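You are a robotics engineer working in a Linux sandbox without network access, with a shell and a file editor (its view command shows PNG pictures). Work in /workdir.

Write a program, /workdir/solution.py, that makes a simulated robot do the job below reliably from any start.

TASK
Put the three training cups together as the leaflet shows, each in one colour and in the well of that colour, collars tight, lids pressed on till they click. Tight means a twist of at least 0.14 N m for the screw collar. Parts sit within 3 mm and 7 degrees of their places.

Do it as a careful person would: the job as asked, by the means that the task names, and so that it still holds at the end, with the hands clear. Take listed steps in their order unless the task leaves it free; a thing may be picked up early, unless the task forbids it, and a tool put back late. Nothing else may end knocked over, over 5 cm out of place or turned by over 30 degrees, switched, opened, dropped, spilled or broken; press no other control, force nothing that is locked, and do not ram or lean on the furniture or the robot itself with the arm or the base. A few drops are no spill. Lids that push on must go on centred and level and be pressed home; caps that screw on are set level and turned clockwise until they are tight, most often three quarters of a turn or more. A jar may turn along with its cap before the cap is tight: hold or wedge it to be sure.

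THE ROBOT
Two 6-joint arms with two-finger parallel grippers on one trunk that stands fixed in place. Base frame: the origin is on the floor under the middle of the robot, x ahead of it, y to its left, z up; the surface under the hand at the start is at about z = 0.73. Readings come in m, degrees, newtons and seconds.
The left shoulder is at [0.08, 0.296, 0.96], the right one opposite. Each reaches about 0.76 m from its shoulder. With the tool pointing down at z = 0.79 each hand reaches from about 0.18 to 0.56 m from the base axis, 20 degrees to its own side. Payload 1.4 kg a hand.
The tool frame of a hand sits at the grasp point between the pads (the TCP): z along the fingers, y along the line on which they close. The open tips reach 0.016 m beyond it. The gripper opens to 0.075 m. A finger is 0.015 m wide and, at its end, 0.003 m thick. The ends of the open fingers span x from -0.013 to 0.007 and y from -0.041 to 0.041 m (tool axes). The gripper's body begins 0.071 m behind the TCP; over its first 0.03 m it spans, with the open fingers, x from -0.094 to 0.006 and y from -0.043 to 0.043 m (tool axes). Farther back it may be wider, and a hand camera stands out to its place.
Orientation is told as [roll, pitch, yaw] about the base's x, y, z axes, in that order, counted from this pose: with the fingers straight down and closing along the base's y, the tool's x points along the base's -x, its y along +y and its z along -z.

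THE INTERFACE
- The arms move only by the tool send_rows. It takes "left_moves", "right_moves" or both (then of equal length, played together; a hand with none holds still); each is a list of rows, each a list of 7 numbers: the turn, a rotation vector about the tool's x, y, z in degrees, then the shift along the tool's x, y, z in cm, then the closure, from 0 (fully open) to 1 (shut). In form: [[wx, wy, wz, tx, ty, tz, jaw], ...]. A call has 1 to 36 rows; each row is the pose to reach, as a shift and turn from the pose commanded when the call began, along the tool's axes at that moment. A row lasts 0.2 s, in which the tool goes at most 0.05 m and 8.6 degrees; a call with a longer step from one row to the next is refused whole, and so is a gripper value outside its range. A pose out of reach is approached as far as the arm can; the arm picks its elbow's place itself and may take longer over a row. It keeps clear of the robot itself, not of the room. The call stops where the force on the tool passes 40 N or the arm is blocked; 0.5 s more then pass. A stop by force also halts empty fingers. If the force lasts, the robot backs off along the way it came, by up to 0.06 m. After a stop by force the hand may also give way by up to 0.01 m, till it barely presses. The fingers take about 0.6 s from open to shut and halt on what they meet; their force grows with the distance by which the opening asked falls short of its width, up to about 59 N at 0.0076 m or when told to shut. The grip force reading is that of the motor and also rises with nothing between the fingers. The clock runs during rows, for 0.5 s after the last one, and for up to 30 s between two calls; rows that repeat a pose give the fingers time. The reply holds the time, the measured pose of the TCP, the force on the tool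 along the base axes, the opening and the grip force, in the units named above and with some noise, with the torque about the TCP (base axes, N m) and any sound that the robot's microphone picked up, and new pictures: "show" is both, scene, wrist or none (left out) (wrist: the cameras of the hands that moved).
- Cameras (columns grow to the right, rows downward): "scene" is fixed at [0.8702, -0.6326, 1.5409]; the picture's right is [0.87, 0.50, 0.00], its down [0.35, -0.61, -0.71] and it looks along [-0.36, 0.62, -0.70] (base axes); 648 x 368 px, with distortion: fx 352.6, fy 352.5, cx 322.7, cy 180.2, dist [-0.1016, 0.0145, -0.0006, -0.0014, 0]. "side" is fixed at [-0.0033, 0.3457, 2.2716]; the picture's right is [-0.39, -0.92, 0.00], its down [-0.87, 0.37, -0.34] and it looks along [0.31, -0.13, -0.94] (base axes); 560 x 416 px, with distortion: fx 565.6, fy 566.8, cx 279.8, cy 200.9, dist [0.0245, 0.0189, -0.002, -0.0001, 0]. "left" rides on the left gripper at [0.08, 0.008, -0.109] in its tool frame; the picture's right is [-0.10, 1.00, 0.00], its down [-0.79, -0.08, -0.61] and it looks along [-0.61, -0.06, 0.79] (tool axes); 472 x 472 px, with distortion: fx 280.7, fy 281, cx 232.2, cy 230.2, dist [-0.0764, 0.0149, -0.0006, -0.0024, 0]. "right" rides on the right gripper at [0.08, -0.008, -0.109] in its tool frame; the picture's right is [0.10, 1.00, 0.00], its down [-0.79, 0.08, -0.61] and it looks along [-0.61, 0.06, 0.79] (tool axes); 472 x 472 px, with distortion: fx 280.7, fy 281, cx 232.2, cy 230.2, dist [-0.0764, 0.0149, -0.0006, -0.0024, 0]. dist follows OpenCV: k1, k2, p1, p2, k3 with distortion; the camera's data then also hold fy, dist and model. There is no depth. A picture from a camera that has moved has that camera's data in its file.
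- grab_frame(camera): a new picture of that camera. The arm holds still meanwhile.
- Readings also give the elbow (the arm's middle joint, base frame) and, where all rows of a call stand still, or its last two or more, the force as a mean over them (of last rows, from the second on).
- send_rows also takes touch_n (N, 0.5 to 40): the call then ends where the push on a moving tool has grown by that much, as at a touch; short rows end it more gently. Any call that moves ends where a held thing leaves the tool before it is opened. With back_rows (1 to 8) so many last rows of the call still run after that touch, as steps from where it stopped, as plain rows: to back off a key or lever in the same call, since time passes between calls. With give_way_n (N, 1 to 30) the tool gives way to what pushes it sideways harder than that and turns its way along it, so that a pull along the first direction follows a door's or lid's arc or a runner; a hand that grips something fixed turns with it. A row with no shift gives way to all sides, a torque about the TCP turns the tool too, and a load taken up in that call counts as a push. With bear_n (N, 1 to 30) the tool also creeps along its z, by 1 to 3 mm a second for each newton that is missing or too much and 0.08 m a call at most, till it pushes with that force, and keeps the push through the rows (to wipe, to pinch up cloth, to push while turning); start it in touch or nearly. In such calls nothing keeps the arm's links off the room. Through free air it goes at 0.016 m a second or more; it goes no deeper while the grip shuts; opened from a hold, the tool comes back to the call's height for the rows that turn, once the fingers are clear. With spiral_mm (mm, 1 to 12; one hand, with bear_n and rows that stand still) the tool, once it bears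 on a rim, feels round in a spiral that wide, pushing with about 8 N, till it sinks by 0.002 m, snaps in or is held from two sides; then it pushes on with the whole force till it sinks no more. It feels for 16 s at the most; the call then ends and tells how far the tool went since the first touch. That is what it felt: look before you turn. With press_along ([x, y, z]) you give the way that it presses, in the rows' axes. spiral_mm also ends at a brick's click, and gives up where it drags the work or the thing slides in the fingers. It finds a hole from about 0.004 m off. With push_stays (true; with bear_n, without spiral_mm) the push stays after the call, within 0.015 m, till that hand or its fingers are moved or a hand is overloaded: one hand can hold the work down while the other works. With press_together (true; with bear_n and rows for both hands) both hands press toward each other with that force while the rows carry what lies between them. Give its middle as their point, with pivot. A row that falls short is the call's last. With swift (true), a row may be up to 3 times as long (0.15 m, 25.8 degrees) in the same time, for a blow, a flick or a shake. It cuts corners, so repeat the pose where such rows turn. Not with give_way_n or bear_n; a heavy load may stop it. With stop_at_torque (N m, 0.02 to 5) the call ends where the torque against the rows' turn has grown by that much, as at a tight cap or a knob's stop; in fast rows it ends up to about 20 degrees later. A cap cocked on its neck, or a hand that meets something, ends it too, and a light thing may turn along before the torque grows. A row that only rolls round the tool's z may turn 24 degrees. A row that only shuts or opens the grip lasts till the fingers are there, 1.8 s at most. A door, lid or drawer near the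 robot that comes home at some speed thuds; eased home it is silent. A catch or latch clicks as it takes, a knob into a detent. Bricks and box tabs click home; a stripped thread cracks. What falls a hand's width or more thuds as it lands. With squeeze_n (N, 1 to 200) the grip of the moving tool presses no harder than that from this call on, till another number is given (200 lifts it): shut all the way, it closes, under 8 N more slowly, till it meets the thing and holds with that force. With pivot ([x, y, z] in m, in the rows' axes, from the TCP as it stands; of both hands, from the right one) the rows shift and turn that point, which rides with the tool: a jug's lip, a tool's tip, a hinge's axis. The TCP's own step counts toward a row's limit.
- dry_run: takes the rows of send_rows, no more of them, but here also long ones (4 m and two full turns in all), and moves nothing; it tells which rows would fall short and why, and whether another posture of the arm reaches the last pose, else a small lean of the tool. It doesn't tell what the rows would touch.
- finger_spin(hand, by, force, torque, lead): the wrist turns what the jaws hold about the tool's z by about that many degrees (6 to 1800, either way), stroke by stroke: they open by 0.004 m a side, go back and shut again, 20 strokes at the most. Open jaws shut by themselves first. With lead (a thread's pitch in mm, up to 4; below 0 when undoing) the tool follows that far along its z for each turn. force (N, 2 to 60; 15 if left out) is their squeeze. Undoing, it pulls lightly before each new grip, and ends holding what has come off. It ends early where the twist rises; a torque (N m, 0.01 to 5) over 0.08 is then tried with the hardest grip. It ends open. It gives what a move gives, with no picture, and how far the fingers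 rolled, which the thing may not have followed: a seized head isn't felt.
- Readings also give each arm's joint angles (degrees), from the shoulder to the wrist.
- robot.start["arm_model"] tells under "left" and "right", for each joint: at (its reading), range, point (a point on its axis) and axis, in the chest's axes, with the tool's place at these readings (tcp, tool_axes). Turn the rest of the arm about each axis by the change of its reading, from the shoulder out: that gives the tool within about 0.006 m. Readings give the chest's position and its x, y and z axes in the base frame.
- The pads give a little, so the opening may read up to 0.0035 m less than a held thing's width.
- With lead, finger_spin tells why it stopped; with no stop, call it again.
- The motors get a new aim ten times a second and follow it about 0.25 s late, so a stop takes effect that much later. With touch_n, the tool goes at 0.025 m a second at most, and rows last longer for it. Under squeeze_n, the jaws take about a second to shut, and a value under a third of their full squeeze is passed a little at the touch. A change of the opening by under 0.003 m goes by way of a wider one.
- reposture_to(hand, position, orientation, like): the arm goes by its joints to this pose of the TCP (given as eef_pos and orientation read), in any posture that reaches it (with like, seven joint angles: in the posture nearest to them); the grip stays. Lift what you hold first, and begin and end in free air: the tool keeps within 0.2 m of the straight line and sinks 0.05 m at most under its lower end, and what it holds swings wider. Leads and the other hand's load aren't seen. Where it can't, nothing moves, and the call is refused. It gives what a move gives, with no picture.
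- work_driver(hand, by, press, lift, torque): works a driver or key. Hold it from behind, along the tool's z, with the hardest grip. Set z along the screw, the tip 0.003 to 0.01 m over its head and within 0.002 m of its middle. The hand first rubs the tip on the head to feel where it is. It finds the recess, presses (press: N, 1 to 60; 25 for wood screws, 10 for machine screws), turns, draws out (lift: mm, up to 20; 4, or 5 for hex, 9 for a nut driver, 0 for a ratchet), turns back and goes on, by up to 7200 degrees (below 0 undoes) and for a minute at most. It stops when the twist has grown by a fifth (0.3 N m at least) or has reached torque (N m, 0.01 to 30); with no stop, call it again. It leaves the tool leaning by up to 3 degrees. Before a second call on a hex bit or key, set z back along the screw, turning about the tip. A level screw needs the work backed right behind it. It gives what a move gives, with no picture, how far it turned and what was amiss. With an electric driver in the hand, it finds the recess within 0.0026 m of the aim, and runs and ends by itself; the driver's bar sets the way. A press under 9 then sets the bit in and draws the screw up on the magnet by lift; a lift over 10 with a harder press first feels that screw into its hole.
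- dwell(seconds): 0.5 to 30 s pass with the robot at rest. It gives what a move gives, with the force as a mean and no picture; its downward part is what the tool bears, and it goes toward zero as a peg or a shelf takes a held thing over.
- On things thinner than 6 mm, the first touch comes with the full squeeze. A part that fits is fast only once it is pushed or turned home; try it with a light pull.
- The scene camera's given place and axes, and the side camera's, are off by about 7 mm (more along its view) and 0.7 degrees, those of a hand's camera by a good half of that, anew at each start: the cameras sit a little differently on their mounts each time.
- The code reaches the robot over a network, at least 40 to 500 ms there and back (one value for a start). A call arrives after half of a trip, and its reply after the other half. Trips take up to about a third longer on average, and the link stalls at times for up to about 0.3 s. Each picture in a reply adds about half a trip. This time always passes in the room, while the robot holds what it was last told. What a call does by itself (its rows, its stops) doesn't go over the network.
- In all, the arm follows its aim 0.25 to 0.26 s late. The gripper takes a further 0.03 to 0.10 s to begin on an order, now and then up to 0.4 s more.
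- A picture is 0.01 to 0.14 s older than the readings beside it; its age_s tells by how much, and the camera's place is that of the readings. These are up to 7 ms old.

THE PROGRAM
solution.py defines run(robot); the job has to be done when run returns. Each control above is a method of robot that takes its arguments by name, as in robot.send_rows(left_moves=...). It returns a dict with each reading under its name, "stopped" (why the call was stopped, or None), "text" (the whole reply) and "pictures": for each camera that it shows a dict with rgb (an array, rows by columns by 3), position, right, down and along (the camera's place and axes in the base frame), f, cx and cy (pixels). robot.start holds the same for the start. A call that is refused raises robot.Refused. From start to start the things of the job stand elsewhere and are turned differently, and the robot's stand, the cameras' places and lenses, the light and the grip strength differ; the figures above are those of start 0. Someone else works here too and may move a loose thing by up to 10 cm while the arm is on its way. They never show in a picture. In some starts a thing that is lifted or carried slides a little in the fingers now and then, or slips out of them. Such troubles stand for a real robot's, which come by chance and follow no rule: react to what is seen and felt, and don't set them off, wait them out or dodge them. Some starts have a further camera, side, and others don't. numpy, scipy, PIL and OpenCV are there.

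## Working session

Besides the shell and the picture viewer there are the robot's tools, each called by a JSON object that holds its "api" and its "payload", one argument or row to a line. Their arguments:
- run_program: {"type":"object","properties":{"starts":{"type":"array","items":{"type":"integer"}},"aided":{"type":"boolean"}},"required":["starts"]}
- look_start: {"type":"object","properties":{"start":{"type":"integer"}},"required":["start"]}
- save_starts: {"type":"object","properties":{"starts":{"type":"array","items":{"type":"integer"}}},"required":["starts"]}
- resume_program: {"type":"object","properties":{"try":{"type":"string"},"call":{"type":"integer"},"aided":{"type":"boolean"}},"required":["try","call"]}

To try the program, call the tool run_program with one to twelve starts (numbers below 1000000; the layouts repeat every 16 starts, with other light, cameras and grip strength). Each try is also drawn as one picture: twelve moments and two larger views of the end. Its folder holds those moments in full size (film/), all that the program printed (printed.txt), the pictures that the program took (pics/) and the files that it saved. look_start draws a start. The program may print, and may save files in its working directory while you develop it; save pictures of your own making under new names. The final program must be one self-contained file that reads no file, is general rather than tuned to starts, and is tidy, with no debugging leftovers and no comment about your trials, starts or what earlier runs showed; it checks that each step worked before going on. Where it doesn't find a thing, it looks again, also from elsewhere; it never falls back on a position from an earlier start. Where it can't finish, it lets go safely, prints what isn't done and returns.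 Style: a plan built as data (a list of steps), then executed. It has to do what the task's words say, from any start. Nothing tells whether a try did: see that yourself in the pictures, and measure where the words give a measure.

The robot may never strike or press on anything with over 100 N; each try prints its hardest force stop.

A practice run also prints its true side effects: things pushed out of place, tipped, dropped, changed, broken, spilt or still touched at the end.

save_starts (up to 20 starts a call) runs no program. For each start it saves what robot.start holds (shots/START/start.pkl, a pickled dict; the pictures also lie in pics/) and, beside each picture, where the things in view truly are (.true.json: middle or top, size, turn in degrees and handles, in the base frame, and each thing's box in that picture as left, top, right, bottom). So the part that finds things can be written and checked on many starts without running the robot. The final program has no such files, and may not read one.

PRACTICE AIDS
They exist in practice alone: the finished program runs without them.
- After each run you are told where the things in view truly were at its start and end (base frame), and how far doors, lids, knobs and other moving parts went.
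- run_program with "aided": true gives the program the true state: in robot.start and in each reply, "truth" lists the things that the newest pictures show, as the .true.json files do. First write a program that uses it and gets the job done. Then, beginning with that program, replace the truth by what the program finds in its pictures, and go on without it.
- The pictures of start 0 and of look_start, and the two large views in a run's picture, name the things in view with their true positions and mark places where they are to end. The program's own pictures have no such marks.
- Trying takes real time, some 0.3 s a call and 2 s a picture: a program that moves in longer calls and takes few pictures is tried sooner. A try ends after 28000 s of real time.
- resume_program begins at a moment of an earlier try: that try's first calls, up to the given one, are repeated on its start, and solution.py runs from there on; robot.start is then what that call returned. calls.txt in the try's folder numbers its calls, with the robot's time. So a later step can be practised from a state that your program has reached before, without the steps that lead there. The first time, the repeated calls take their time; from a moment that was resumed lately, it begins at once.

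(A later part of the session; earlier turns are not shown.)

```bash
cd /workdir && cat src/p6_exec.py
```

```text
# ---------------------------------------------------------------- one arm

MAX_ROWS = 36
DITHER = np.array([0.6, 1.4, -1.2, 1.0, 0.9, 0.8]) * DEG
USUAL_LAG = np.array([0, -0.1, -0.2, -0.2, 0, 0]) * DEG
FULL_SQUEEZE = 200


def paced(path, reach, swing):
    """Rows along a path, each at most `reach` and `swing` long, that start and end gently."""
    steps = [offset(b, a) for a, b in zip(path, path[1:])]
    marks = np.cumsum([0] + [max(np.linalg.norm(step[:3]) / reach, np.linalg.norm(step[3:]) / swing, 1e-6)
                             for step in steps])
    counts = np.arange(math.ceil(marks[-1]) + 3) + 1
    speeds = np.minimum(np.minimum(counts, counts[::-1]), 3)
    places = np.interp(marks[-1] * np.cumsum(speeds) / speeds.sum(), marks, np.arange(len(path)))
    return [nudge(path[i], (place - i) * steps[i]) for place in places for i in [min(int(place), len(steps) - 1)]]


class Arm:
    """Moves one hand. Poses are true ones; commands are in the terms of the arm's readings."""

    def __init__(self, robot, world, side):
        self.robot, self.world, self.side = robot, world, side
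        self.reply = robot.start
        self.command, self.opening = self.reading, FULL_OPENING
        self.lag = USUAL_LAG.copy()
        self.parked = False

    @property
    def reading(self):
        return tool_reading(self.reply, self.side)

    @property
    def pose(self):
        return self.world.true_pose(self.side, self.reading)

    @property
    def width(self):
        return self.reply[self.side + "_gripper_width"]

    @property
    def held(self):
        return self.world.held if self.world.held and self.world.hold.side == self.side else None

    def send(self, commands, **options):
        """Run through the commands; gives the reason if a stop ended that early."""
        self.parked = False
        while len(commands):
            rows = []
            for step in inverse(self.command) @ np.array(commands[:MAX_ROWS]):
                rotation = turn_vector(step[:3, :3]) / DEG
                if np.linalg.norm(rotation) > 150:
                    break
                rows.append([*rotation.tolist(), *(100 * step[:3, 3]).tolist(), float(1 - self.opening / FULL_OPENING)])
            self.reply = self.robot.send_rows(**{self.side + "_moves": rows}, **options)
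            stop = self.reply["stopped"] or ("out of reach" in self.reply["text"] and "a pose was out of reach")
            self.command, commands = self.reading if stop else commands[len(rows) - 1], commands[len(rows):]
            part = self.held
            if part and ("left the tool" in str(stop) or self.width < self.world.hold.width - 6 * MM):
                part.pose = self.pose @ self.world.grip
                self.world.lose(part)
                raise Trouble(f"the {part} slipped out of the fingers")
            if stop:
                return stop
        return None

    def move(self, commands):
        stop = self.send(commands)
        if stop:
            raise Trouble(f"the {self.side} arm did not get through: {stop}")

    def command_for(self, pose):
        reading = within_reach(self.side, self.world.reading_for(self.side, pose))
        return chain(self.side, joints(self.side, reading)[0] + self.lag)[0]

    def travel(self, pose):
        """Go to the pose through free air."""
        points = hand_points(round(self.width, 3))
        if self.held:
            points = np.r_[points, carry(self.world.grip, self.held.shape.cloud[::5])]
        path = Planner(self.world).route(self.side, self.command, self.command_for(pose), points)
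        self.move([*paced(path, 0.025 if self.held else 0.04, 7.5 * DEG), path[-1]])

    def glide(self, pose):
        self.move(paced([self.command, self.command_for(pose)], 0.012, 4 * DEG))

    def creep(self, *poses, pace=7 * MM, free=True):
        """Go slowly through the poses, shaking the joints a little so that friction does not hold them back."""
        path = joints(self.side, np.array(paced([self.command, *map(self.command_for, poses)], pace, 2.5 * DEG)))[0]
        sizes = [1] * (len(path) - 2) + list(np.linspace(1, 0, 7))
        self.move([chain(self.side, path[min(i + 1, len(path) - 1)] + (-1) ** i * size * DITHER)[0]
                   for i, size in enumerate(sizes)])
        behind = path[-1] - joints(self.side, self.reading)[0]
        if free and np.abs(behind - self.lag).max() < 1.5 * DEG:
            self.lag += 0.25 * (behind - self.lag)

    def error(self, pose, point=(0, 0, 0)):
        """The step that is left to the pose, at a point of the tool."""
        return offset(pose @ shift(*point), self.pose @ shift(*point))

    def settle(self, pose, tolerance=1.5 * MM):
        """Come to rest at the pose; its height counts half."""
        for _ in range(3):
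            if np.linalg.norm(self.error(pose)[:3] * (1, 1, 0.5)) < tolerance:
                return
            self.creep(pose)
        if np.linalg.norm(self.error(pose)[:3]) > 6 * MM:
            raise Trouble(f"something is in the way of the {self.side} hand")

    def view(self):
        self.send([self.command], show="wrist")
        return View(self.reply, self.side)

    def look(self):
        self.world.observe(self.view())

    def open(self, opening):
        opening = min(opening, FULL_OPENING)
        if self.held:
            self.world.held = None
        if opening != self.opening:
            self.opening = opening
            self.send([self.command] * 2)

    def close(self, squeeze, width):
        """Grip a thing of the given width."""
        self.opening = 0.0
        self.send([self.command] * 2, squeeze_n=squeeze)
        if not -4.5 * MM < self.width - width < 3 * MM:
            raise Trouble(f"the {self.side} hand did not get the grip it meant to")

    def back_off(self):
        """Draw the fingers back along their own length."""
        self.glide(self.pose @ shift(z=-STANDOFF))

    def rise(self, height):
        self.glide(shift(z=height + 4 * MM) @ self.pose)

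    def park(self):
        if not self.parked:
            sign = SIDES[self.side]
            self.travel(frame(hand_axes(sign * 45 * DEG, 10 * DEG), (0.28, sign * 0.52, 0.98)))
            self.parked = True


# ---------------------------------------------------------------- the job

# For each part: what it sits on, its height over the cup's bottom when set on, how deep it
# then is in or over its base, and how far above that it is clear of everything on the cup.
Seat = namedtuple("Seat", "base height entry clear")
SEATS = {
    "cup": Seat("holder", 0.0, 19.6 * MM, 20 * MM),
    "ring": Seat("cup", 80 * MM, 18 * MM, 18 * MM),
    "spout": Seat("cup", 91.6 * MM, 6.3 * MM, 7 * MM),
    "collar": Seat("cup", 91 * MM, 7 * MM, 39 * MM),
    "lid": Seat("collar", 109.5 * MM, 2 * MM, 21 * MM),
}
HOME_HEIGHTS = {"collar": 84.5 * MM, "lid": 103.5 * MM}
SQUEEZE = 15
TIGHT_TORQUE = 0.2

SURVEY = {"left": [(0.48, 0.05), (0.64, 0.12), (0.62, 0.36), (0.42, 0.44), (0.36, 0.24)],
          "right": [(0.48, 0.0), (0.66, -0.1), (0.64, -0.33), (0.5, -0.47), (0.38, -0.34), (0.36, -0.12)]}


def alike(a, b, distance, angle):
    step = offset(a, b)
    return np.linalg.norm(step[:3]) < distance and np.linalg.norm(step[3:]) < angle


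class Job:
    def __init__(self, robot):
        self.robot, self.world = robot, World()
        self.arms = {side: Arm(robot, self.world, side) for side in SIDES}
        self.chosen = {(part.kind, part.colour): part for part in self.world.parts if part.colour != WHITE}

    def arm(self, side):
        """The arm, once the other one is out of its way."""
        for other in self.arms.values():
            if other.side != side:
                other.park()
        return self.arms[side]

    # ------------------------------------------------------------ finding things

    def face(self, side, point, distance=0.3, swing=0.0):
        """Bring the hand's camera to bear on a point; gives the arm, or None if it cannot."""
        pose = Planner(self.world).vantage(side, point, distance, swing)
        if pose is None:
            return None
        arm = self.arm(side)
        arm.travel(pose)
        arm.open(FULL_OPENING)
        return arm

    def look_at(self, point, distance=0.3, swing=0.0):
        for side in sorted(SIDES, key=lambda side: -SIDES[side] * point[1] + 0.08 * self.arms[side].parked):
            arm = self.face(side, point, distance, swing)
            if arm:
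                return arm.look()

    def survey(self):
        """Look over the whole table, with the fingers in the pictures telling how each camera sits."""
        for side, places in SURVEY.items():
            arms = (self.face(side, np.array([*place, BOARD_Z]), 0.32) for place in places)
            views = [arm.view() for arm in arms if arm] + [View(self.robot.start, side)]
            self.world.mounts[side] = steady_mount(views)
            for view in views:
                self.world.observe(view)
        self.search(self.world.holder)
        for part in self.world.missing():
            self.search(part, rounds=1, needed=False)

    def search(self, part, rounds=3, needed=True):
        """Look from more places until the part is found, first where it last was."""
        places = [np.array([*place, BOARD_Z]) for places in SURVEY.values() for place in places]
        if part.last_place is not None:
            near = np.r_[part.last_place[:2], BOARD_Z]
            places = sorted([near, *places], key=lambda place: np.linalg.norm(place - near))
        for distance, swing in ((0.29, 25 * DEG), (0.26, -25 * DEG), (0.22, 0))[:rounds]:
            for place in places:
                if part.pose is None:
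                    self.look_at(place, distance, swing)
        if part.pose is None and needed:
            raise Trouble(f"the {part} is nowhere to be seen")

    # ------------------------------------------------------------ seats

    def base(self, kind, colour):
        return self.world.holder if kind == "cup" else self.chosen[SEATS[kind].base, colour]

    def seat(self, kind, colour):
        """Where the part rests when it is set on; a ring's handles then lie across the holder."""
        world, base = self.world, self.base(kind, colour)
        self.search(base)
        if kind == "cup":
            return world.well(colour)
        height = self.chosen["cup", colour].pose[2, 3] + SEATS[kind].height
        over = base.pose[:3, 3] + base.pose[:3, 2] * (height - base.pose[2, 3])
        return shift(*over) @ spin(heading_of(world.holder.pose if world.holder.pose is not None else world.board) + math.pi / 2)

    def sits(self, part, colour):
        """Whether the part is level and at its seat."""
        gap = part.pose[:3, 3] - self.seat(part.kind, colour)[:3, 3]
        play = 4 * MM if part.kind in ("spout", "lid") else 3 * MM
        return (np.linalg.norm(gap[:2]) < play and -8 * MM * (part.kind in HOME_HEIGHTS) - 2.5 * MM < gap[2] < 2.5 * MM
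                and tilt_of(part.pose) < 6 * DEG)

    def skew(self, colour):
        """How far the ring's handles are turned from lying across the holder."""
        return wrapped(heading_of(self.chosen["ring", colour].pose) - heading_of(self.seat("ring", colour)), math.pi)

    def note_fitted(self, part, colour):
        """A part that sits is level, and as near the middle of its base as its play allows."""
        seat = self.seat(part.kind, colour)
        home = part.kind in HOME_HEIGHTS
        pose = shift(*seat[:2, 3], part.pose[2, 3] if home else seat[2, 3]) @ spin(heading_of(part.pose))
        play = 1.2 * MM if part.kind == "spout" else 0.6 * MM
        self.world.attach(part, self.base(part.kind, colour), pose, spread(play, MM if home else 0.3 * MM, 0.3 * DEG, 2 * DEG))
        part.fitted = True

    def disturb(self, colour):
        """Work on a cup may shift it in its well, and the holder on the board."""
        world = self.world
        fitted = [part for part in world.loose() if part.fitted or part is world.holder]
        world.jostle(fitted, spread(0.5 * MM, 0, 0, 0.2 * DEG))
        world.jostle([part for (_, tint), part in self.chosen.items() if tint == colour and part in fitted],
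                     spread(0.5 * MM, 0, 0.1 * DEG, 0))

    def goals(self, kind, colour):
        seat = self.seat(kind, colour)
        if kind != "ring":
            return [(seat, 0)]
        return [(seat @ spin(angle * DEG), abs(angle) / 30 if abs(angle) < 20 else 4) for angle in range(-90, 90, 15)]

    # ------------------------------------------------------------ moving parts

    def pick(self, part, side, grasp):
        """Take the part, unless a close look shows that it is not where it was thought to be."""
        arm, planned = self.arm(side), part.pose @ grasp.pose
        arm.open(grasp.opening)
        arm.travel(planned @ shift(z=-STANDOFF))
        arm.look()
        if not part.seen:
            self.world.lose(part)
        if not part.seen or not alike(part.pose @ grasp.pose, planned, 8 * MM, 10 * DEG):
            return
        hand = part.pose @ grasp.pose
        arm.creep(hand @ shift(z=-STANDOFF), hand)
        arm.settle(hand)
        arm.close(SQUEEZE, grasp.width)
        self.world.take(part, Hold(side, inverse(grasp.pose), grasp.swivel, grasp.width))
        arm.rise(1.5 * LIFT)
        arm.look()

    def lower(self, arm, target, entry, clear):
        """Carry the held part over `target()`, line it up by sight and lower it; tells whether it went in."""
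        world, part = self.world, arm.held

        def hand(height):
            return shift(z=height) @ target() @ inverse(world.grip)

        def astray(height):
            return arm.error(hand(height), world.grip[:3, 3])[:3]

        def line_up(height, tolerance):
            for _ in range(3):
                arm.creep(hand(height))
                arm.look()
                if part.seen and np.linalg.norm(astray(height)[:2]) < tolerance:
                    return
            if not part.seen:
                raise Trouble(f"the {part} is not to be seen in the fingers")

        arm.travel(hand(clear + 0.018))
        arm.look()
        if clear > entry + 0.01:
            line_up(clear + 6 * MM, 3 * MM)
        if entry:
            line_up(entry + 5 * MM, 1.8 * MM)
        for depth in ([entry - 7 * MM] if entry > 0.01 else []) + [-MM]:
            arm.creep(hand(depth), free=False)
            for radius in (1.2 * MM, 2.2 * MM, None):
                if astray(depth)[2] > -3.5 * MM - MM * (depth < 0):
                    break
                if radius is None or not entry:
                    arm.creep(hand(entry + 5 * MM))
                    return False
                arm.creep(*(shift(*radius * point) @ hand(depth) for point in circle(6)), hand(depth), pace=1.5 * MM, free=False)
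        return True

    def let_go(self, arm):
        arm.open(arm.width + LET_GO + 2 * MM)
        arm.back_off()

    def put_down(self, arm, place):
        """Put the held part on the table, to take it again with another grasp."""
        part = arm.held
        self.lower(arm, lambda: place, 0, 0)
        pose = arm.pose @ self.world.grip
        self.let_go(arm)
        self.world.put(part, *self.world.at_rest(part.kind, pose))
        arm.look()

    def set_on(self, arm, colour, place):
        """Set the held part on its seat and look whether it sits."""
        part = arm.held
        seat = SEATS[part.kind]
        turned = spin(heading_of(place) - heading_of(self.seat(part.kind, colour)))

        def target():
            return self.seat(part.kind, colour) @ turned

        if not self.lower(arm, target, seat.entry, seat.clear):
            raise Trouble(f"the {part} would not go on")
        self.let_go(arm)
        self.disturb(colour)
        self.world.attach(part, self.base(part.kind, colour), target(), spread(1.5 * MM, 1.5 * MM, 2 * DEG, 5 * DEG))
        arm.look()

    def deliver(self, part, colour, planned=None):
        """Bring the held part to its seat, or to a rest if the grasp does not allow that."""
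        planner, arm = Planner(self.world, part), self.arms[self.world.hold.side]
        opening, rise = arm.width + LET_GO, SEATS[part.kind].clear + 0.01
        goals = self.goals(part.kind, colour)
        if planned is None or abs(planned[2, 3] - goals[0][0][2, 3]) < 3 * MM and alike(shift(*planned[:3, 3]), shift(*goals[0][0][:3, 3]), 0.02, 1):
            place = planner.placing(goals, opening, rise)
            if place is not None:
                return self.set_on(arm, colour, place)
        else:
            place = planner.placing([(planned, 0)], opening, LIFT)
            if place is not None:
                return self.put_down(arm, place)
        self.put_aside(arm)

    def put_aside(self, arm):
        planner, kind = Planner(self.world, arm.held), arm.held.kind
        for spot in planner.free_spots(kind):
            place = planner.placing(planner.rests(kind, spot), arm.width + LET_GO, LIFT)
            if place is not None:
                return self.put_down(arm, place)
        raise Trouble(f"there is no place to put the {arm.held} down")

    def choose_spout(self, colour):
        """The spout for a cup: one that is already on it, or else the nearest that is free."""
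        seat = self.seat("spout", colour)[:3, 3]
        free = [part for part in self.world.parts if part.kind == "spout" and not part.fitted]
        self.chosen["spout", colour] = self.world.held or min(
            free, key=lambda part: np.inf if part.pose is None else np.linalg.norm(part.middle - seat))

    # ------------------------------------------------------------ the steps

    def fit(self, kind, colour):
        """Get a part to its seat."""
        for _ in range(8):
            if kind == "spout":
                self.choose_spout(colour)
            part, planned = self.chosen[kind, colour], None
            if part is not self.world.held:
                self.search(part)
                if part.seen and self.sits(part, colour) and (kind != "ring" or abs(self.skew(colour)) < 22 * DEG):
                    return self.note_fitted(part, colour)
                side, grasp, planned, _ = Planner(self.world, part).transfer(part, self.goals(kind, colour),
                                                                             SEATS[kind].clear + 0.01)
                self.pick(part, side, grasp)
            if part is self.world.held:
                self.deliver(part, colour, planned)
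        raise Trouble(f"the {part} does not come to sit")

    def reach_round(self, part, colour, height, stroke):
        """Bring the open fingers round a part on its cup; gives the arm and its poses along a clockwise stroke."""
        def seat():
            return shift(*part.pose[:2, 3], self.chosen["cup", colour].pose[2, 3] + height)

        side, pitch, first, last = Planner(self.world, part).stroke(seat(), stroke)

        def hand(share):
            return pinch_pose(seat(), first + share * (last - first), pitch, 9 * MM)

        arm = self.arm(side)
        arm.open(FULL_OPENING)
        arm.travel(hand(0) @ shift(z=-STANDOFF))
        arm.look()
        if not (part.seen and self.sits(part, colour)):
            raise Trouble(f"the {part} no longer sits on its cup")
        arm.creep(hand(0) @ shift(z=-STANDOFF), hand(0))
        return arm, hand, first - last

    def twist(self, arm, hand, start, end, force, **options):
        """Grip, press down with the force, turn from one share of the stroke to another and let go."""
        shares = np.linspace(start, end, 41)
        arm.settle(hand(start))
        arm.close(FULL_SQUEEZE, PINCHES["collar"][0].width * MM)
        path = [pressing(arm.side, arm.command_for(hand(share)), force) for share in shares]
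        arm.move(paced([arm.command, path[0]], 0.015, 7 * DEG))
        stop = arm.send(paced(path, 0.03, 7 * DEG), **options)
        if not stop:
            arm.move(paced([arm.command, arm.command_for(hand(end))], 0.015, 7 * DEG))
        arm.open(FULL_OPENING)
        return stop

    def swing(self, arm, hand, share, colour):
        """Turn the open fingers round the collar to a share of the stroke, and look."""
        shares = np.linspace(0, 1, 41)
        now = min(shares, key=lambda share: np.linalg.norm(arm.error(hand(share))[3:]))
        arm.move(paced([arm.command, *(arm.command_for(hand(s)) for s in np.linspace(now, share, 21))], 0.03, 7.5 * DEG))
        arm.creep(hand(share))
        self.disturb(colour)
        self.world.jostle([self.chosen["collar", colour]], spread(0.2 * MM, MM, 0, 0))
        self.world.find_heading(self.chosen["ring", colour], arm.view())

    def lack(self, part, colour):
        """How far the part is above where it ends when screwed or pressed home."""
        return part.pose[2, 3] - self.chosen["cup", colour].pose[2, 3] - HOME_HEIGHTS[part.kind]

    def screw(self, colour):
        """Turn the collar until it is down and so tight that the cup, pressed into its well, turns along."""
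        world, collar, ring = self.world, self.chosen["collar", colour], self.chosen["ring", colour]
        arm, hand, stroke = self.reach_round(collar, colour, 99.5 * MM, 120)
        force, felt = LIGHT_PRESS, False
        for count in range(math.ceil(1500 * DEG / stroke)):
            if count * stroke > 470 * DEG:
                force = FIRM_PRESS
            share = min(40 * DEG / stroke, 1) if felt else 1
            before = heading_of(ring.pose)
            stop = self.twist(arm, hand, 0, share, force, stop_at_torque=3 * TIGHT_TORQUE if felt else TIGHT_TORQUE)
            self.swing(arm, hand, 0, colour)
            along = abs(wrapped(heading_of(ring.pose) - before, math.pi)) > 12 * DEG
            if felt and (along or stop) and self.lack(collar, colour) < 2 * MM:
                break
            felt = force == FIRM_PRESS and "torque" in str(stop)
            if along or stop:
                force = FIRM_PRESS
        else:
            raise Trouble(f"the {collar} does not come tight")
        for _ in range(6):
            skew = self.skew(colour)
            if abs(skew) < 3 * DEG:
                break
            share = min(abs(skew) / stroke, 1)
            if skew < 0:
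                self.swing(arm, hand, share, colour)
            self.twist(arm, hand, *((share, 0) if skew < 0 else (0, share)), 0)
            self.swing(arm, hand, 0, colour)
        arm.back_off()

    def press(self, colour):
        """Press the lid down until it clicks."""
        lid = self.chosen["lid", colour]
        arm, hand, _ = self.reach_round(lid, colour, 124 * MM, 0)
        arm.settle(hand(0))
        arm.close(40, PINCHES["lid"][0].width * MM)
        rest, clicked = arm.command, False
        for force in (15, 22, 27, 32):
            if not clicked:
                arm.send(paced([arm.command, pressing(arm.side, rest, force)], 8 * MM, 4 * DEG))
                clicked = "snap" in arm.reply["text"] or "click" in arm.reply["text"]
        arm.move(paced([arm.command, arm.reading], 0.015, 7 * DEG))
        self.let_go(arm)
        self.world.attach(lid, self.base("lid", colour), lid.pose, spread(MM, 5 * MM, 2 * DEG, DEG))
        arm.look()
        if not clicked and self.lack(lid, colour) > 2 * MM:
            raise Trouble(f"the {lid} did not click")

    # ------------------------------------------------------------ going through the plan

    def recover(self):
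        """Get the hands clear of whatever they were at."""
        for arm in self.arms.values():
            if not arm.parked:
                with contextlib.suppress(Trouble):
                    if arm.held:
                        arm.rise(LIFT)
                    else:
                        arm.open(max(arm.opening, arm.width + LET_GO))
                        arm.back_off()

    def attempt(self, step):
        """Do a step, trying anew after a trouble; tells whether it got done."""
        for _ in range(4):
            try:
                step.action(self, *step.arguments)
                return True
            except (Trouble, self.robot.Refused) as trouble:
                print(f"{step.text}: {trouble}")
                self.recover()
        for arm in self.arms.values():
            if arm.held:
                with contextlib.suppress(Trouble):
                    self.put_aside(arm)
        return False

    def withdraw(self):
        for arm in self.arms.values():
            arm.park()


Step = namedtuple("Step", "text action arguments colour")


def for_each_cup(*stages):
    return [Step(text.format(COLOUR_NAMES[colour]), action, (*arguments, colour), colour)
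            for colour in (TEAL, YELLOW, PINK) for text, action, *arguments in stages]


PLAN = [
    [Step("look over the table", Job.survey, (), None)],
    for_each_cup(("stand the {} cup in its well", Job.fit, "cup")),
    for_each_cup(("put the ring on the {} cup", Job.fit, "ring")),
    for_each_cup(("put a spout on the {} cup", Job.fit, "spout")),
    for_each_cup(("set the collar on the {} cup", Job.fit, "collar"), ("screw the {} collar tight", Job.screw)),
    for_each_cup(("set the lid on the {} cup", Job.fit, "lid"), ("press the {} lid till it clicks", Job.press)),
    [Step("take the hands away", Job.withdraw, (), None)],
]


def run(robot):
    job, undone = Job(robot), []
    for stage in PLAN:
        for step in stage:
            if step.colour is not None and step.colour in [other.colour for other in undone] or not job.attempt(step):
                undone.append(step)
    for step in undone:
        print("Not done:", step.text)
```

```bash
cd /workdir && cat src/p1_geo.py src/p2_shapes.py
```

```text
"""Put three training cups together in their holder with a two-armed robot.

The hand cameras find the parts by fitting their outlines to picture edges. One
Kalman filter holds the parts' poses and the arms' reading errors. The job is a
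list of steps; each is planned from the newest estimate, done, and checked.
"""
import contextlib
import functools
import math
from collections import namedtuple
from dataclasses import dataclass

import cv2
import numpy as np
from scipy import fft
from scipy.spatial import cKDTree
from scipy.spatial.transform import Rotation

MM = 1e-3
DEG = math.pi / 180
UP = np.array([0.0, 0.0, 1.0])

TABLE_Z = 0.730
BOARD_Z = 0.741
TEAL, YELLOW, PINK, WHITE = range(4)
COLOUR_NAMES = ("teal", "yellow", "pink", "white")


class Trouble(Exception):
    """A step did not go as planned."""


# ---------------------------------------------------------------- geometry

def unit(v):
    return v / (np.linalg.norm(v, axis=-1, keepdims=True) + 1e-12)


def cross(a, b):
    a, b = np.asarray(a, float), np.asarray(b, float)
    return a[..., [1, 2, 0]] * b[..., [2, 0, 1]] - a[..., [2, 0, 1]] * b[..., [1, 2, 0]]


def turn(vector):
    """Rotation matrix of a rotation vector."""
    x, y, z = (float(part) for part in vector)
    angle = math.sqrt(x * x + y * y + z * z) + 1e-12
    a, b, c = math.sin(angle) / angle, 2 * (math.sin(angle / 2) / angle) ** 2, math.cos(angle)
    return np.array([[c + b * x * x, b * x * y - a * z, b * x * z + a * y],
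                     [b * x * y + a * z, c + b * y * y, b * y * z - a * x],
                     [b * x * z - a * y, b * y * z + a * x, c + b * z * z]])


def turn_vector(matrix):
    (xx, xy, xz), (yx, yy, yz), (zx, zy, zz) = matrix.tolist()
    axis, cos = np.array([zy - yz, xz - zx, yx - xy]) / 2, (xx + yy + zz - 1) / 2
    if cos < -0.99:
        return Rotation.from_matrix(matrix).as_rotvec()
    sin = math.hypot(*axis) + 1e-12
    return axis * math.atan2(sin, cos) / sin


def frame(axes=None, origin=(0, 0, 0)):
    pose = np.eye(4)
    if axes is not None:
        pose[:3, :3] = axes
    pose[:3, 3] = origin
    return pose


def shift(x=0.0, y=0.0, z=0.0):
    return frame(origin=(x, y, z))


def spin(angle):
    return frame(turn((0, 0, angle)))


def inverse(pose):
    return frame(pose[:3, :3].T, -pose[:3, :3].T @ pose[:3, 3])


def carry(pose, points):
    """Points moved by one pose or by a stack of poses."""
    return points @ np.swapaxes(pose[..., :3, :3], -1, -2) + pose[..., None, :3, 3]


def nudge(pose, step):
    """The pose shifted by step[:3] and turned about its own origin by step[3:]."""
    return frame(turn(step[3:]) @ pose[:3, :3], pose[:3, 3] + step[:3])


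def offset(pose, base):
    """The step that nudges base onto pose."""
    return np.r_[pose[:3, 3] - base[:3, 3], turn_vector(pose[:3, :3] @ base[:3, :3].T)]


def lever(arm):
    """Matrix that turns a step about one point into the step about a point `arm` away."""
    matrix = np.eye(6)
    matrix[:3, 3:] = cross(arm, np.eye(3))
    return matrix


def tilt_of(pose):
    return math.acos(np.clip(pose[2, 2], -1, 1))


def heading_of(pose):
    """Direction of the pose's y axis seen from above, counted from the base's y."""
    return math.atan2(-pose[0, 1], pose[1, 1])


def wrapped(angle, period=2 * math.pi):
    return (angle + period / 2) % period - period / 2


def spread(across, height, tilt, heading):
    """Covariance of a pose from its standard deviations."""
    return np.diag(np.array([across, across, height, tilt, tilt, heading]) ** 2)


# ---------------------------------------------------------------- arm kinematics

SIDES = {"left": 1, "right": -1}
POINTING_DOWN = np.diag([-1.0, 1.0, -1.0])
JOINT_RANGE = np.array([[-148, 148], [-88, 118], [2, 175], [-88, 88], [2, 178], [-118, 118]]) * DEG
JOINT_STIFFNESS = np.array([80, 80, 80, 10, 5, 5])
UPPER_ARM, FOREARM, WRIST_LINK = 0.264, np.array([0.245, 0.0, 0.06]), 0.074
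WRIST_TO_TCP = np.array([-0.044, 0.0, -0.1663])


def shoulder(side):
    return np.array([0.06, 0.3 * SIDES[side], 0.96])


def hand_axes(heading, pitch):
    """Tool axes with the fingers pointing `pitch` out from straight down, toward `heading`."""
    return turn((0, 0, heading)) @ turn((0, -pitch, 0)) @ POINTING_DOWN


def chain(side, q):
    """Tool pose, joint axes and points on them for the joint angles q."""
    sign = SIDES[side]
    links = (((0, 0, -sign), q[0], (0.02, 0, 0)),
             ((0, 1, 0), q[1], (0, 0, UPPER_ARM)),
             ((0, 1, 0), q[2] - math.pi / 2, FOREARM),
             ((0, 1, 0), q[3] - math.pi / 2, (0, 0, -WRIST_LINK)),
             ((sign, 0, 0), q[4] - math.pi / 2, (0, 0, 0)),
             ((0, 0, sign), q[5], WRIST_TO_TCP))
    rotation, point, axes, points = np.eye(3), shoulder(side), [], []
    for axis, angle, link in links:
        axes.append(rotation @ axis)
        points.append(point)
        rotation = rotation @ turn(np.multiply(axis, angle))
        point = point + rotation @ link
    return frame(rotation @ POINTING_DOWN, point), np.array(axes), np.array(points)


def joints(side, pose):
    """Joint angles for one tool pose or a stack, and the shoulder-to-wrist stretch."""
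    sign = SIDES[side]
    axes = pose[..., :3, :3] @ POINTING_DOWN
    wrist = pose[..., :3, 3] - axes @ WRIST_TO_TCP - shoulder(side)
    swing = np.arctan2(wrist[..., 1], wrist[..., 0])
    cos, sin = np.cos(swing)[..., None], np.sin(swing)[..., None]
    ahead = cos * axes[..., 0, :] + sin * axes[..., 1, :]
    aside = cos * axes[..., 1, :] - sin * axes[..., 0, :]
    pitch = np.arctan2(ahead[..., 2], axes[..., 2, 2])
    out = np.hypot(wrist[..., 0], wrist[..., 1]) - 0.02 + WRIST_LINK * np.sin(pitch)
    rise = wrist[..., 2] + WRIST_LINK * np.cos(pitch)
    stretch, fore = np.hypot(out, rise), np.linalg.norm(FOREARM)
    bend = np.arccos(np.clip((stretch ** 2 - UPPER_ARM ** 2 - fore ** 2) / (2 * UPPER_ARM * fore), -1, 1))
    lift = np.arctan2(out, rise) - np.arctan2(fore * np.sin(bend), UPPER_ARM + fore * np.cos(bend))
    elbow = bend + math.atan2(FOREARM[2], FOREARM[0])
    q = np.stack([-sign * swing, lift, elbow, pitch - lift - elbow + math.pi,
                  math.pi / 2 - sign * np.arcsin(np.clip(aside[..., 2], -1, 1)),
                  sign * np.arctan2(aside[..., 0], aside[..., 1])], -1)
    return q, stretch


def jacobian(side, pose):
    """Step of the tool for each joint's turn (6 x 6), and the joints' points."""
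    _, axes, points = chain(side, joints(side, pose)[0])
    return np.r_[cross(axes, pose[:3, 3] - points).T, axes.T], points


def tool_reading(reply, side):
    axes = Rotation.from_euler("xyz", reply[side + "_orientation"], degrees=True).as_matrix()
    return frame(axes @ POINTING_DOWN, reply[side + "_eef_pos"])


# The true tool pose is the reading nudged by error_basis @ errors. The errors are: the
# tool's seat (6), joint zeros (6), sag under gravity (4), the stand (6), and a small
# remainder (6) that is forgotten as the arm moves on.
ERROR_MEAN = np.r_[np.zeros(6), np.array([0, -0.6, 0.6, 1.5, 0.3, 0]) * DEG,
                   np.array([2.2, -2.4, 6.5, 6.3]) * DEG,
                   np.array([6, 0, -8]) * MM, np.array([0, -0.7, 0]) * DEG, np.zeros(6)]
ERROR_SIZE = np.r_[[3 * MM] * 3, [0.5 * DEG] * 3, np.array([0.5, 1, 1, 2.2, 2, 2.2]) * DEG,
                   np.array([1.5, 3, 3.5, 3.5]) * DEG,
                   [7 * MM] * 3, [0.5 * DEG] * 3, [0.6 * MM] * 3, [0.15 * DEG] * 3]
ERROR_COUNT = len(ERROR_MEAN)


def error_basis(side, pose):
    columns, points = jacobian(side, pose)
    hand = pose[:3, 3] - 0.13 * pose[:3, 2]
    loads = ((1, (0.6 * points[2] + 0.5 * points[3] + 0.5 * hand) / 1.6),
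             (2, (points[3] + hand) / 2), (3, hand), (4, hand))
    sag = [columns[:, j] * (cross(centre - points[j], -UP) @ columns[3:, j]) for j, centre in loads]
    return np.c_[np.kron(np.eye(2), pose[:3, :3]), columns, np.array(sag).T,
                 lever(pose[:3, 3] - points[0]), np.eye(6)]


# ---------------------------------------------------------------- shapes

RAY_STEPS = np.linspace(0, 1, 48, dtype=np.float32) ** 1.3


def circle(count):
    angles = (np.arange(count) + 0.5) * 2 * math.pi / count
    return np.c_[np.cos(angles), np.sin(angles), np.zeros(count)]


def along(a, b, spacing):
    """Evenly spaced points between a and b."""
    count = max(1, round(np.linalg.norm(b - a) / spacing))
    return a + (b - a) * (np.arange(count)[:, None] + 0.5) / count


def box_points(low, high, spacing):
    """Points on the faces of a box."""
    ticks = [np.linspace(a, b, int((b - a) / spacing) + 2) for a, b in zip(low, high)]
    grid = np.stack(np.meshgrid(*ticks), -1).reshape(-1, 3)
    return grid[(np.isclose(grid, low) | np.isclose(grid, high)).any(1)]


class Shape:
    """A solid of revolution about z from its (radius, height) profile, with optional handles."""
    CELL = 0.25 * MM
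    TUBE = 4 * MM

    def __init__(self, profile, handle=()):
        self.profile = np.array(profile, float) * MM
        self.handle = np.array(handle, float).reshape(-1, 2) * MM
        ends = np.roll(self.profile, -1, 0)
        normals = unit((ends - self.profile)[:, ::-1] * (1, -1))
        self.section = np.zeros((520, 160), np.uint8)
        corners = np.round((self.profile + (0, 0.01)) / self.CELL * 16).astype(np.int32)
        cv2.fillPoly(self.section, [corners], 1, shift=4)

        out, rims, flanks = circle(56), [], []
        for i, (radius, height) in enumerate(self.profile):
            before, after = normals[i - 1], normals[i]
            if radius > MM:
                convex = before[0] * after[1] > before[1] * after[0]
                rims.append(np.c_[radius * out + height * UP, before[0] * out + before[1] * UP,
                                  after[0] * out + after[1] * UP, cross(UP, out),
                                  np.tile([convex, before @ after < 0.5], (len(out), 1))])
            if after[0] > 0.2:
                flanks += [[*point, *after, sign] for sign in (1, -1)
                           for point in along(self.profile[i], ends[i], 3 * MM)]
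        self.rims, self.flanks = np.concatenate(rims), np.array(flanks)

        tubes = [[0, sign * y, z, 0, sign * (b - a)[0], (b - a)[1]] for sign in (1, -1)
                 for a, b in zip(self.handle, self.handle[1:]) for y, z in along(a, b, 3 * MM)]
        self.tubes = np.array(tubes).reshape(-1, 6)
        sketch = np.full((200, 160), 255, np.uint8)
        cv2.polylines(sketch, [np.round((self.handle + (0, 0.08)) * 2000).astype(np.int32)], False, 0)
        self.tube_distance = cv2.distanceTransform(sketch, cv2.DIST_L2, 5) / 2000

        self.cloud = self.surface(4 * MM)
        self.centre = UP * (self.cloud[:, 2].min() + self.cloud[:, 2].max()) / 2
        self.radius = np.linalg.norm(self.cloud - self.centre, axis=1).max() + MM

    def surface(self, spacing):
        patches = []
        for a, b in zip(self.profile, np.roll(self.profile, -1, 0)):
            if a[0] + b[0] > MM:
                for radius, height in np.r_[[a], along(a, b, spacing)]:
                    patches.append(radius * circle(int(2 * math.pi * radius / spacing) + 1) + height * UP)
        for a, b in zip(self.handle, self.handle[1:]):
            normal = unit(np.array([0, a[1] - b[1], b[0] - a[0]]))
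            hoop = self.TUBE * circle(int(0.026 / spacing)) @ np.array([(1, 0, 0), normal, (0, 0, 0)])
            for y, z in along(a, b + unit(b - a) * 3 * MM, spacing):
                patches += [(hoop + (0, y, z)) * (1, sign, 1) for sign in (1, -1)]
        return np.concatenate(patches)

    def contains(self, x, y, z):
        column = np.minimum(np.sqrt(x * x + y * y) / self.CELL + 0.5, 159).astype(int)
        solid = self.section[np.clip((z + 0.01) / self.CELL + 0.5, 0, 519).astype(int), column] > 0
        if len(self.handle):
            gap = self.tube_distance[np.clip((z + 0.08) * 2000 + 0.5, 0, 199).astype(int),
                                     np.minimum(np.abs(y) * 2000 + 0.5, 159).astype(int)]
            solid |= gap * gap + x * x < (self.TUBE - 0.4 * MM) ** 2
        return solid

    def outline(self, eye, colour):
        """Edge points that face the eye: places, tangents, normals, silhouette flags, colours."""
        point, before, after, tangent, (convex, sharp) = *np.split(self.rims[:, :12], 4, 1), self.rims[:, 12:].T > 0
        first, second = (((eye - point) * normal).sum(1) > 0 for normal in (before, after))
        grazed = convex & (first != second)
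        rims = np.c_[point, tangent, unit(before + after), grazed][grazed | (sharp & first & second)]

        radius, height, out, up, sign = self.flanks.T
        cos = (radius - up * (eye[2] - height) / out) / max(math.hypot(eye[0], eye[1]), 1e-6)
        angle = math.atan2(eye[1], eye[0]) + sign * np.arccos(np.clip(cos, -1, 1))
        x, y = np.cos(angle), np.sin(angle)
        flanks = np.c_[radius * x, radius * y, height, -up * x, -up * y, out,
                       out * x, out * y, up, np.ones(len(x))][np.abs(cos) < 1]

        point, tangent = self.tubes[:, :3], unit(self.tubes[:, 3:])
        normal = unit(cross(tangent, eye - point))
        tubes = [np.c_[point + self.TUBE * n, tangent, n, np.ones(len(n))] for n in (normal, -normal)]
        rows = np.concatenate([rims, flanks, *tubes])
        return rows[:, :3], rows[:, 3:6], rows[:, 6:9], rows[:, 9] > 0, np.full(len(rows), colour)


class HolderShape:
    """The wooden holder: three wells, each with a coloured floor and a coloured dot."""
    HALF = np.array([42 * MM, 145 * MM])
    TOP, FLOOR, WELL, PITCH = 27 * MM, 7.4 * MM, 27 * MM, 95 * MM
    handle = ()

    def __init__(self):
        rows = []
        for colour in (TEAL, YELLOW, PINK):
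            well = self.well(colour)
            for centre, radius, count, tint in ((well * (1, 1, 0) + self.TOP * UP, self.WELL, 48, -1),
                                                (well + 0.1 * MM * UP, 20 * MM, 40, colour),
                                                ((-34.3 * MM, well[1], self.TOP + 0.1 * MM), 4.7 * MM, 16, colour)):
                out = circle(count)
                rows.append(np.c_[centre + radius * out, cross(UP, out), out if tint >= 0 else -out,
                                  np.full(count, tint)])
        for out in np.array([(1, 0, 0), (-1, 0, 0), (0, 1, 0), (0, -1, 0)], float):
            middle = out * np.r_[self.HALF, 0] + self.TOP * UP
            half = cross(UP, out) * np.r_[self.HALF - 15 * MM, 0]
            rows.append(np.array([[*point, *unit(half), *out, -1]
                                  for point in along(middle - half, middle + half, 6 * MM)]))
        self.rows = np.concatenate(rows)
        self.cloud = box_points(np.r_[-self.HALF, 0], np.r_[self.HALF, self.TOP], 6 * MM)
        self.centre, self.radius = UP * self.TOP / 2, 0.152

    def well(self, colour):
        return np.array([0, self.PITCH * (1 - colour), self.FLOOR])

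    def contains(self, x, y, z):
        aside = y - np.clip(np.round(y / self.PITCH), -1, 1) * self.PITCH
        hollow = (x * x + aside * aside < self.WELL ** 2) & (z > self.FLOOR)
        return (np.abs(x) < self.HALF[0]) & (np.abs(y) < self.HALF[1]) & (z > 0) & (z < self.TOP) & ~hollow

    def outline(self, eye, colour):
        rows = self.rows
        return rows[:, :3], rows[:, 3:6], rows[:, 6:9], rows[:, 9] >= 0, rows[:, 9].astype(int)


def blocks(shape, starts, directions, length=1.0):
    """Which of the rays, given in the shape's frame, run into it."""
    middle = ((shape.centre - starts) * directions).sum(1)
    square = shape.radius ** 2 - ((shape.centre - starts) ** 2).sum(1) + middle ** 2
    half = np.sqrt(np.maximum(square, 0))
    near, far = np.maximum(middle - half, 0.8 * MM), np.minimum(middle + half, length)
    hit = (square > 0) & (far > near)
    if hit.any():
        first = (starts[hit] + near[hit, None] * directions[hit]).T.astype(np.float32)
        run = ((far - near)[hit, None] * directions[hit]).T.astype(np.float32)
        hit[hit] = shape.contains(*(first[..., None] + run[..., None] * RAY_STEPS)).any(1)
    return hit


SHAPES = {
    "cup": Shape([(0, 0), (24, 0), (25.9, 2.5), (25.9, 80.1), (21.1, 80), (21.1, 83), (21.7, 85), (21.7, 95.3),
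                  (20.8, 97.8), (18.3, 97.8), (18.3, 3), (0, 3)]),
    "ring": Shape([(22.2, 0), (28, 0), (28, 4.1), (22.2, 4.1)],
                  [(30, 0.2), (45.5, -1.4), (50.4, -17.9), (50.3, -25.2), (43.5, -51)]),
    "spout": Shape([(0, 0), (16, 0), (16, 6.3), (21, 6.3), (21, 7.4), (12.7, 7.4), (12.6, 17.4), (8, 24),
                    (7.4, 34.4), (6.4, 36.5), (3.5, 38), (0, 38)]),
    "collar": Shape([(22, 0), (26.2, 0), (26.3, 17.2), (20.7, 17.2), (20.6, 25.2), (13.5, 25.1),
                     (13.4, 16), (22, 16)]),
    "lid": Shape([(22, 0), (24.9, 0), (24.9, 26.2), (24, 29.7), (22.2, 32.4), (19.3, 34.4), (15.9, 35),
                  (0, 35), (0, 32), (22, 29)]),
    "peg": Shape([(0, 0), (25.5, 0), (25.5, 55), (21, 55), (21, 62), (0, 62)]),
    "floor": Shape([(0, 0), (20, 0), (20, 1), (0, 1)]),
    "holder": HolderShape(),
}
ASSEMBLY = ("cup", "ring", "spout", "collar", "lid")

# Ways a part may lie: tilt, number of directions to try, over which angle, and whether it is usual.
LIES = {
    "cup": ((0, 1, 360, True), (90, 24, 360, False)),
    "ring": ((0, 18, 180, True), (65, 36, 360, True), (180, 18, 180, False)),
    "spout": ((0, 1, 360, True), (22, 6, 360, True), (115, 12, 360, False)),
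    "collar": ((0, 1, 360, True), (20, 6, 360, True), (90, 12, 360, False), (180, 1, 360, False)),
    "lid": ((0, 1, 360, True), (20, 6, 360, True), (90, 12, 360, False), (180, 1, 360, False)),
}


def resting(kind, tilt, heading, level, x=0.0, y=0.0):
    """Pose of a part that touches the given level, its middle over (x, y)."""
    shape, axes = SHAPES[kind], turn((0, 0, heading)) @ turn((0, tilt, 0))
    middle = axes @ shape.centre
    return frame(axes, (x - middle[0], y - middle[1], level - (shape.cloud @ axes[2]).min()))
```

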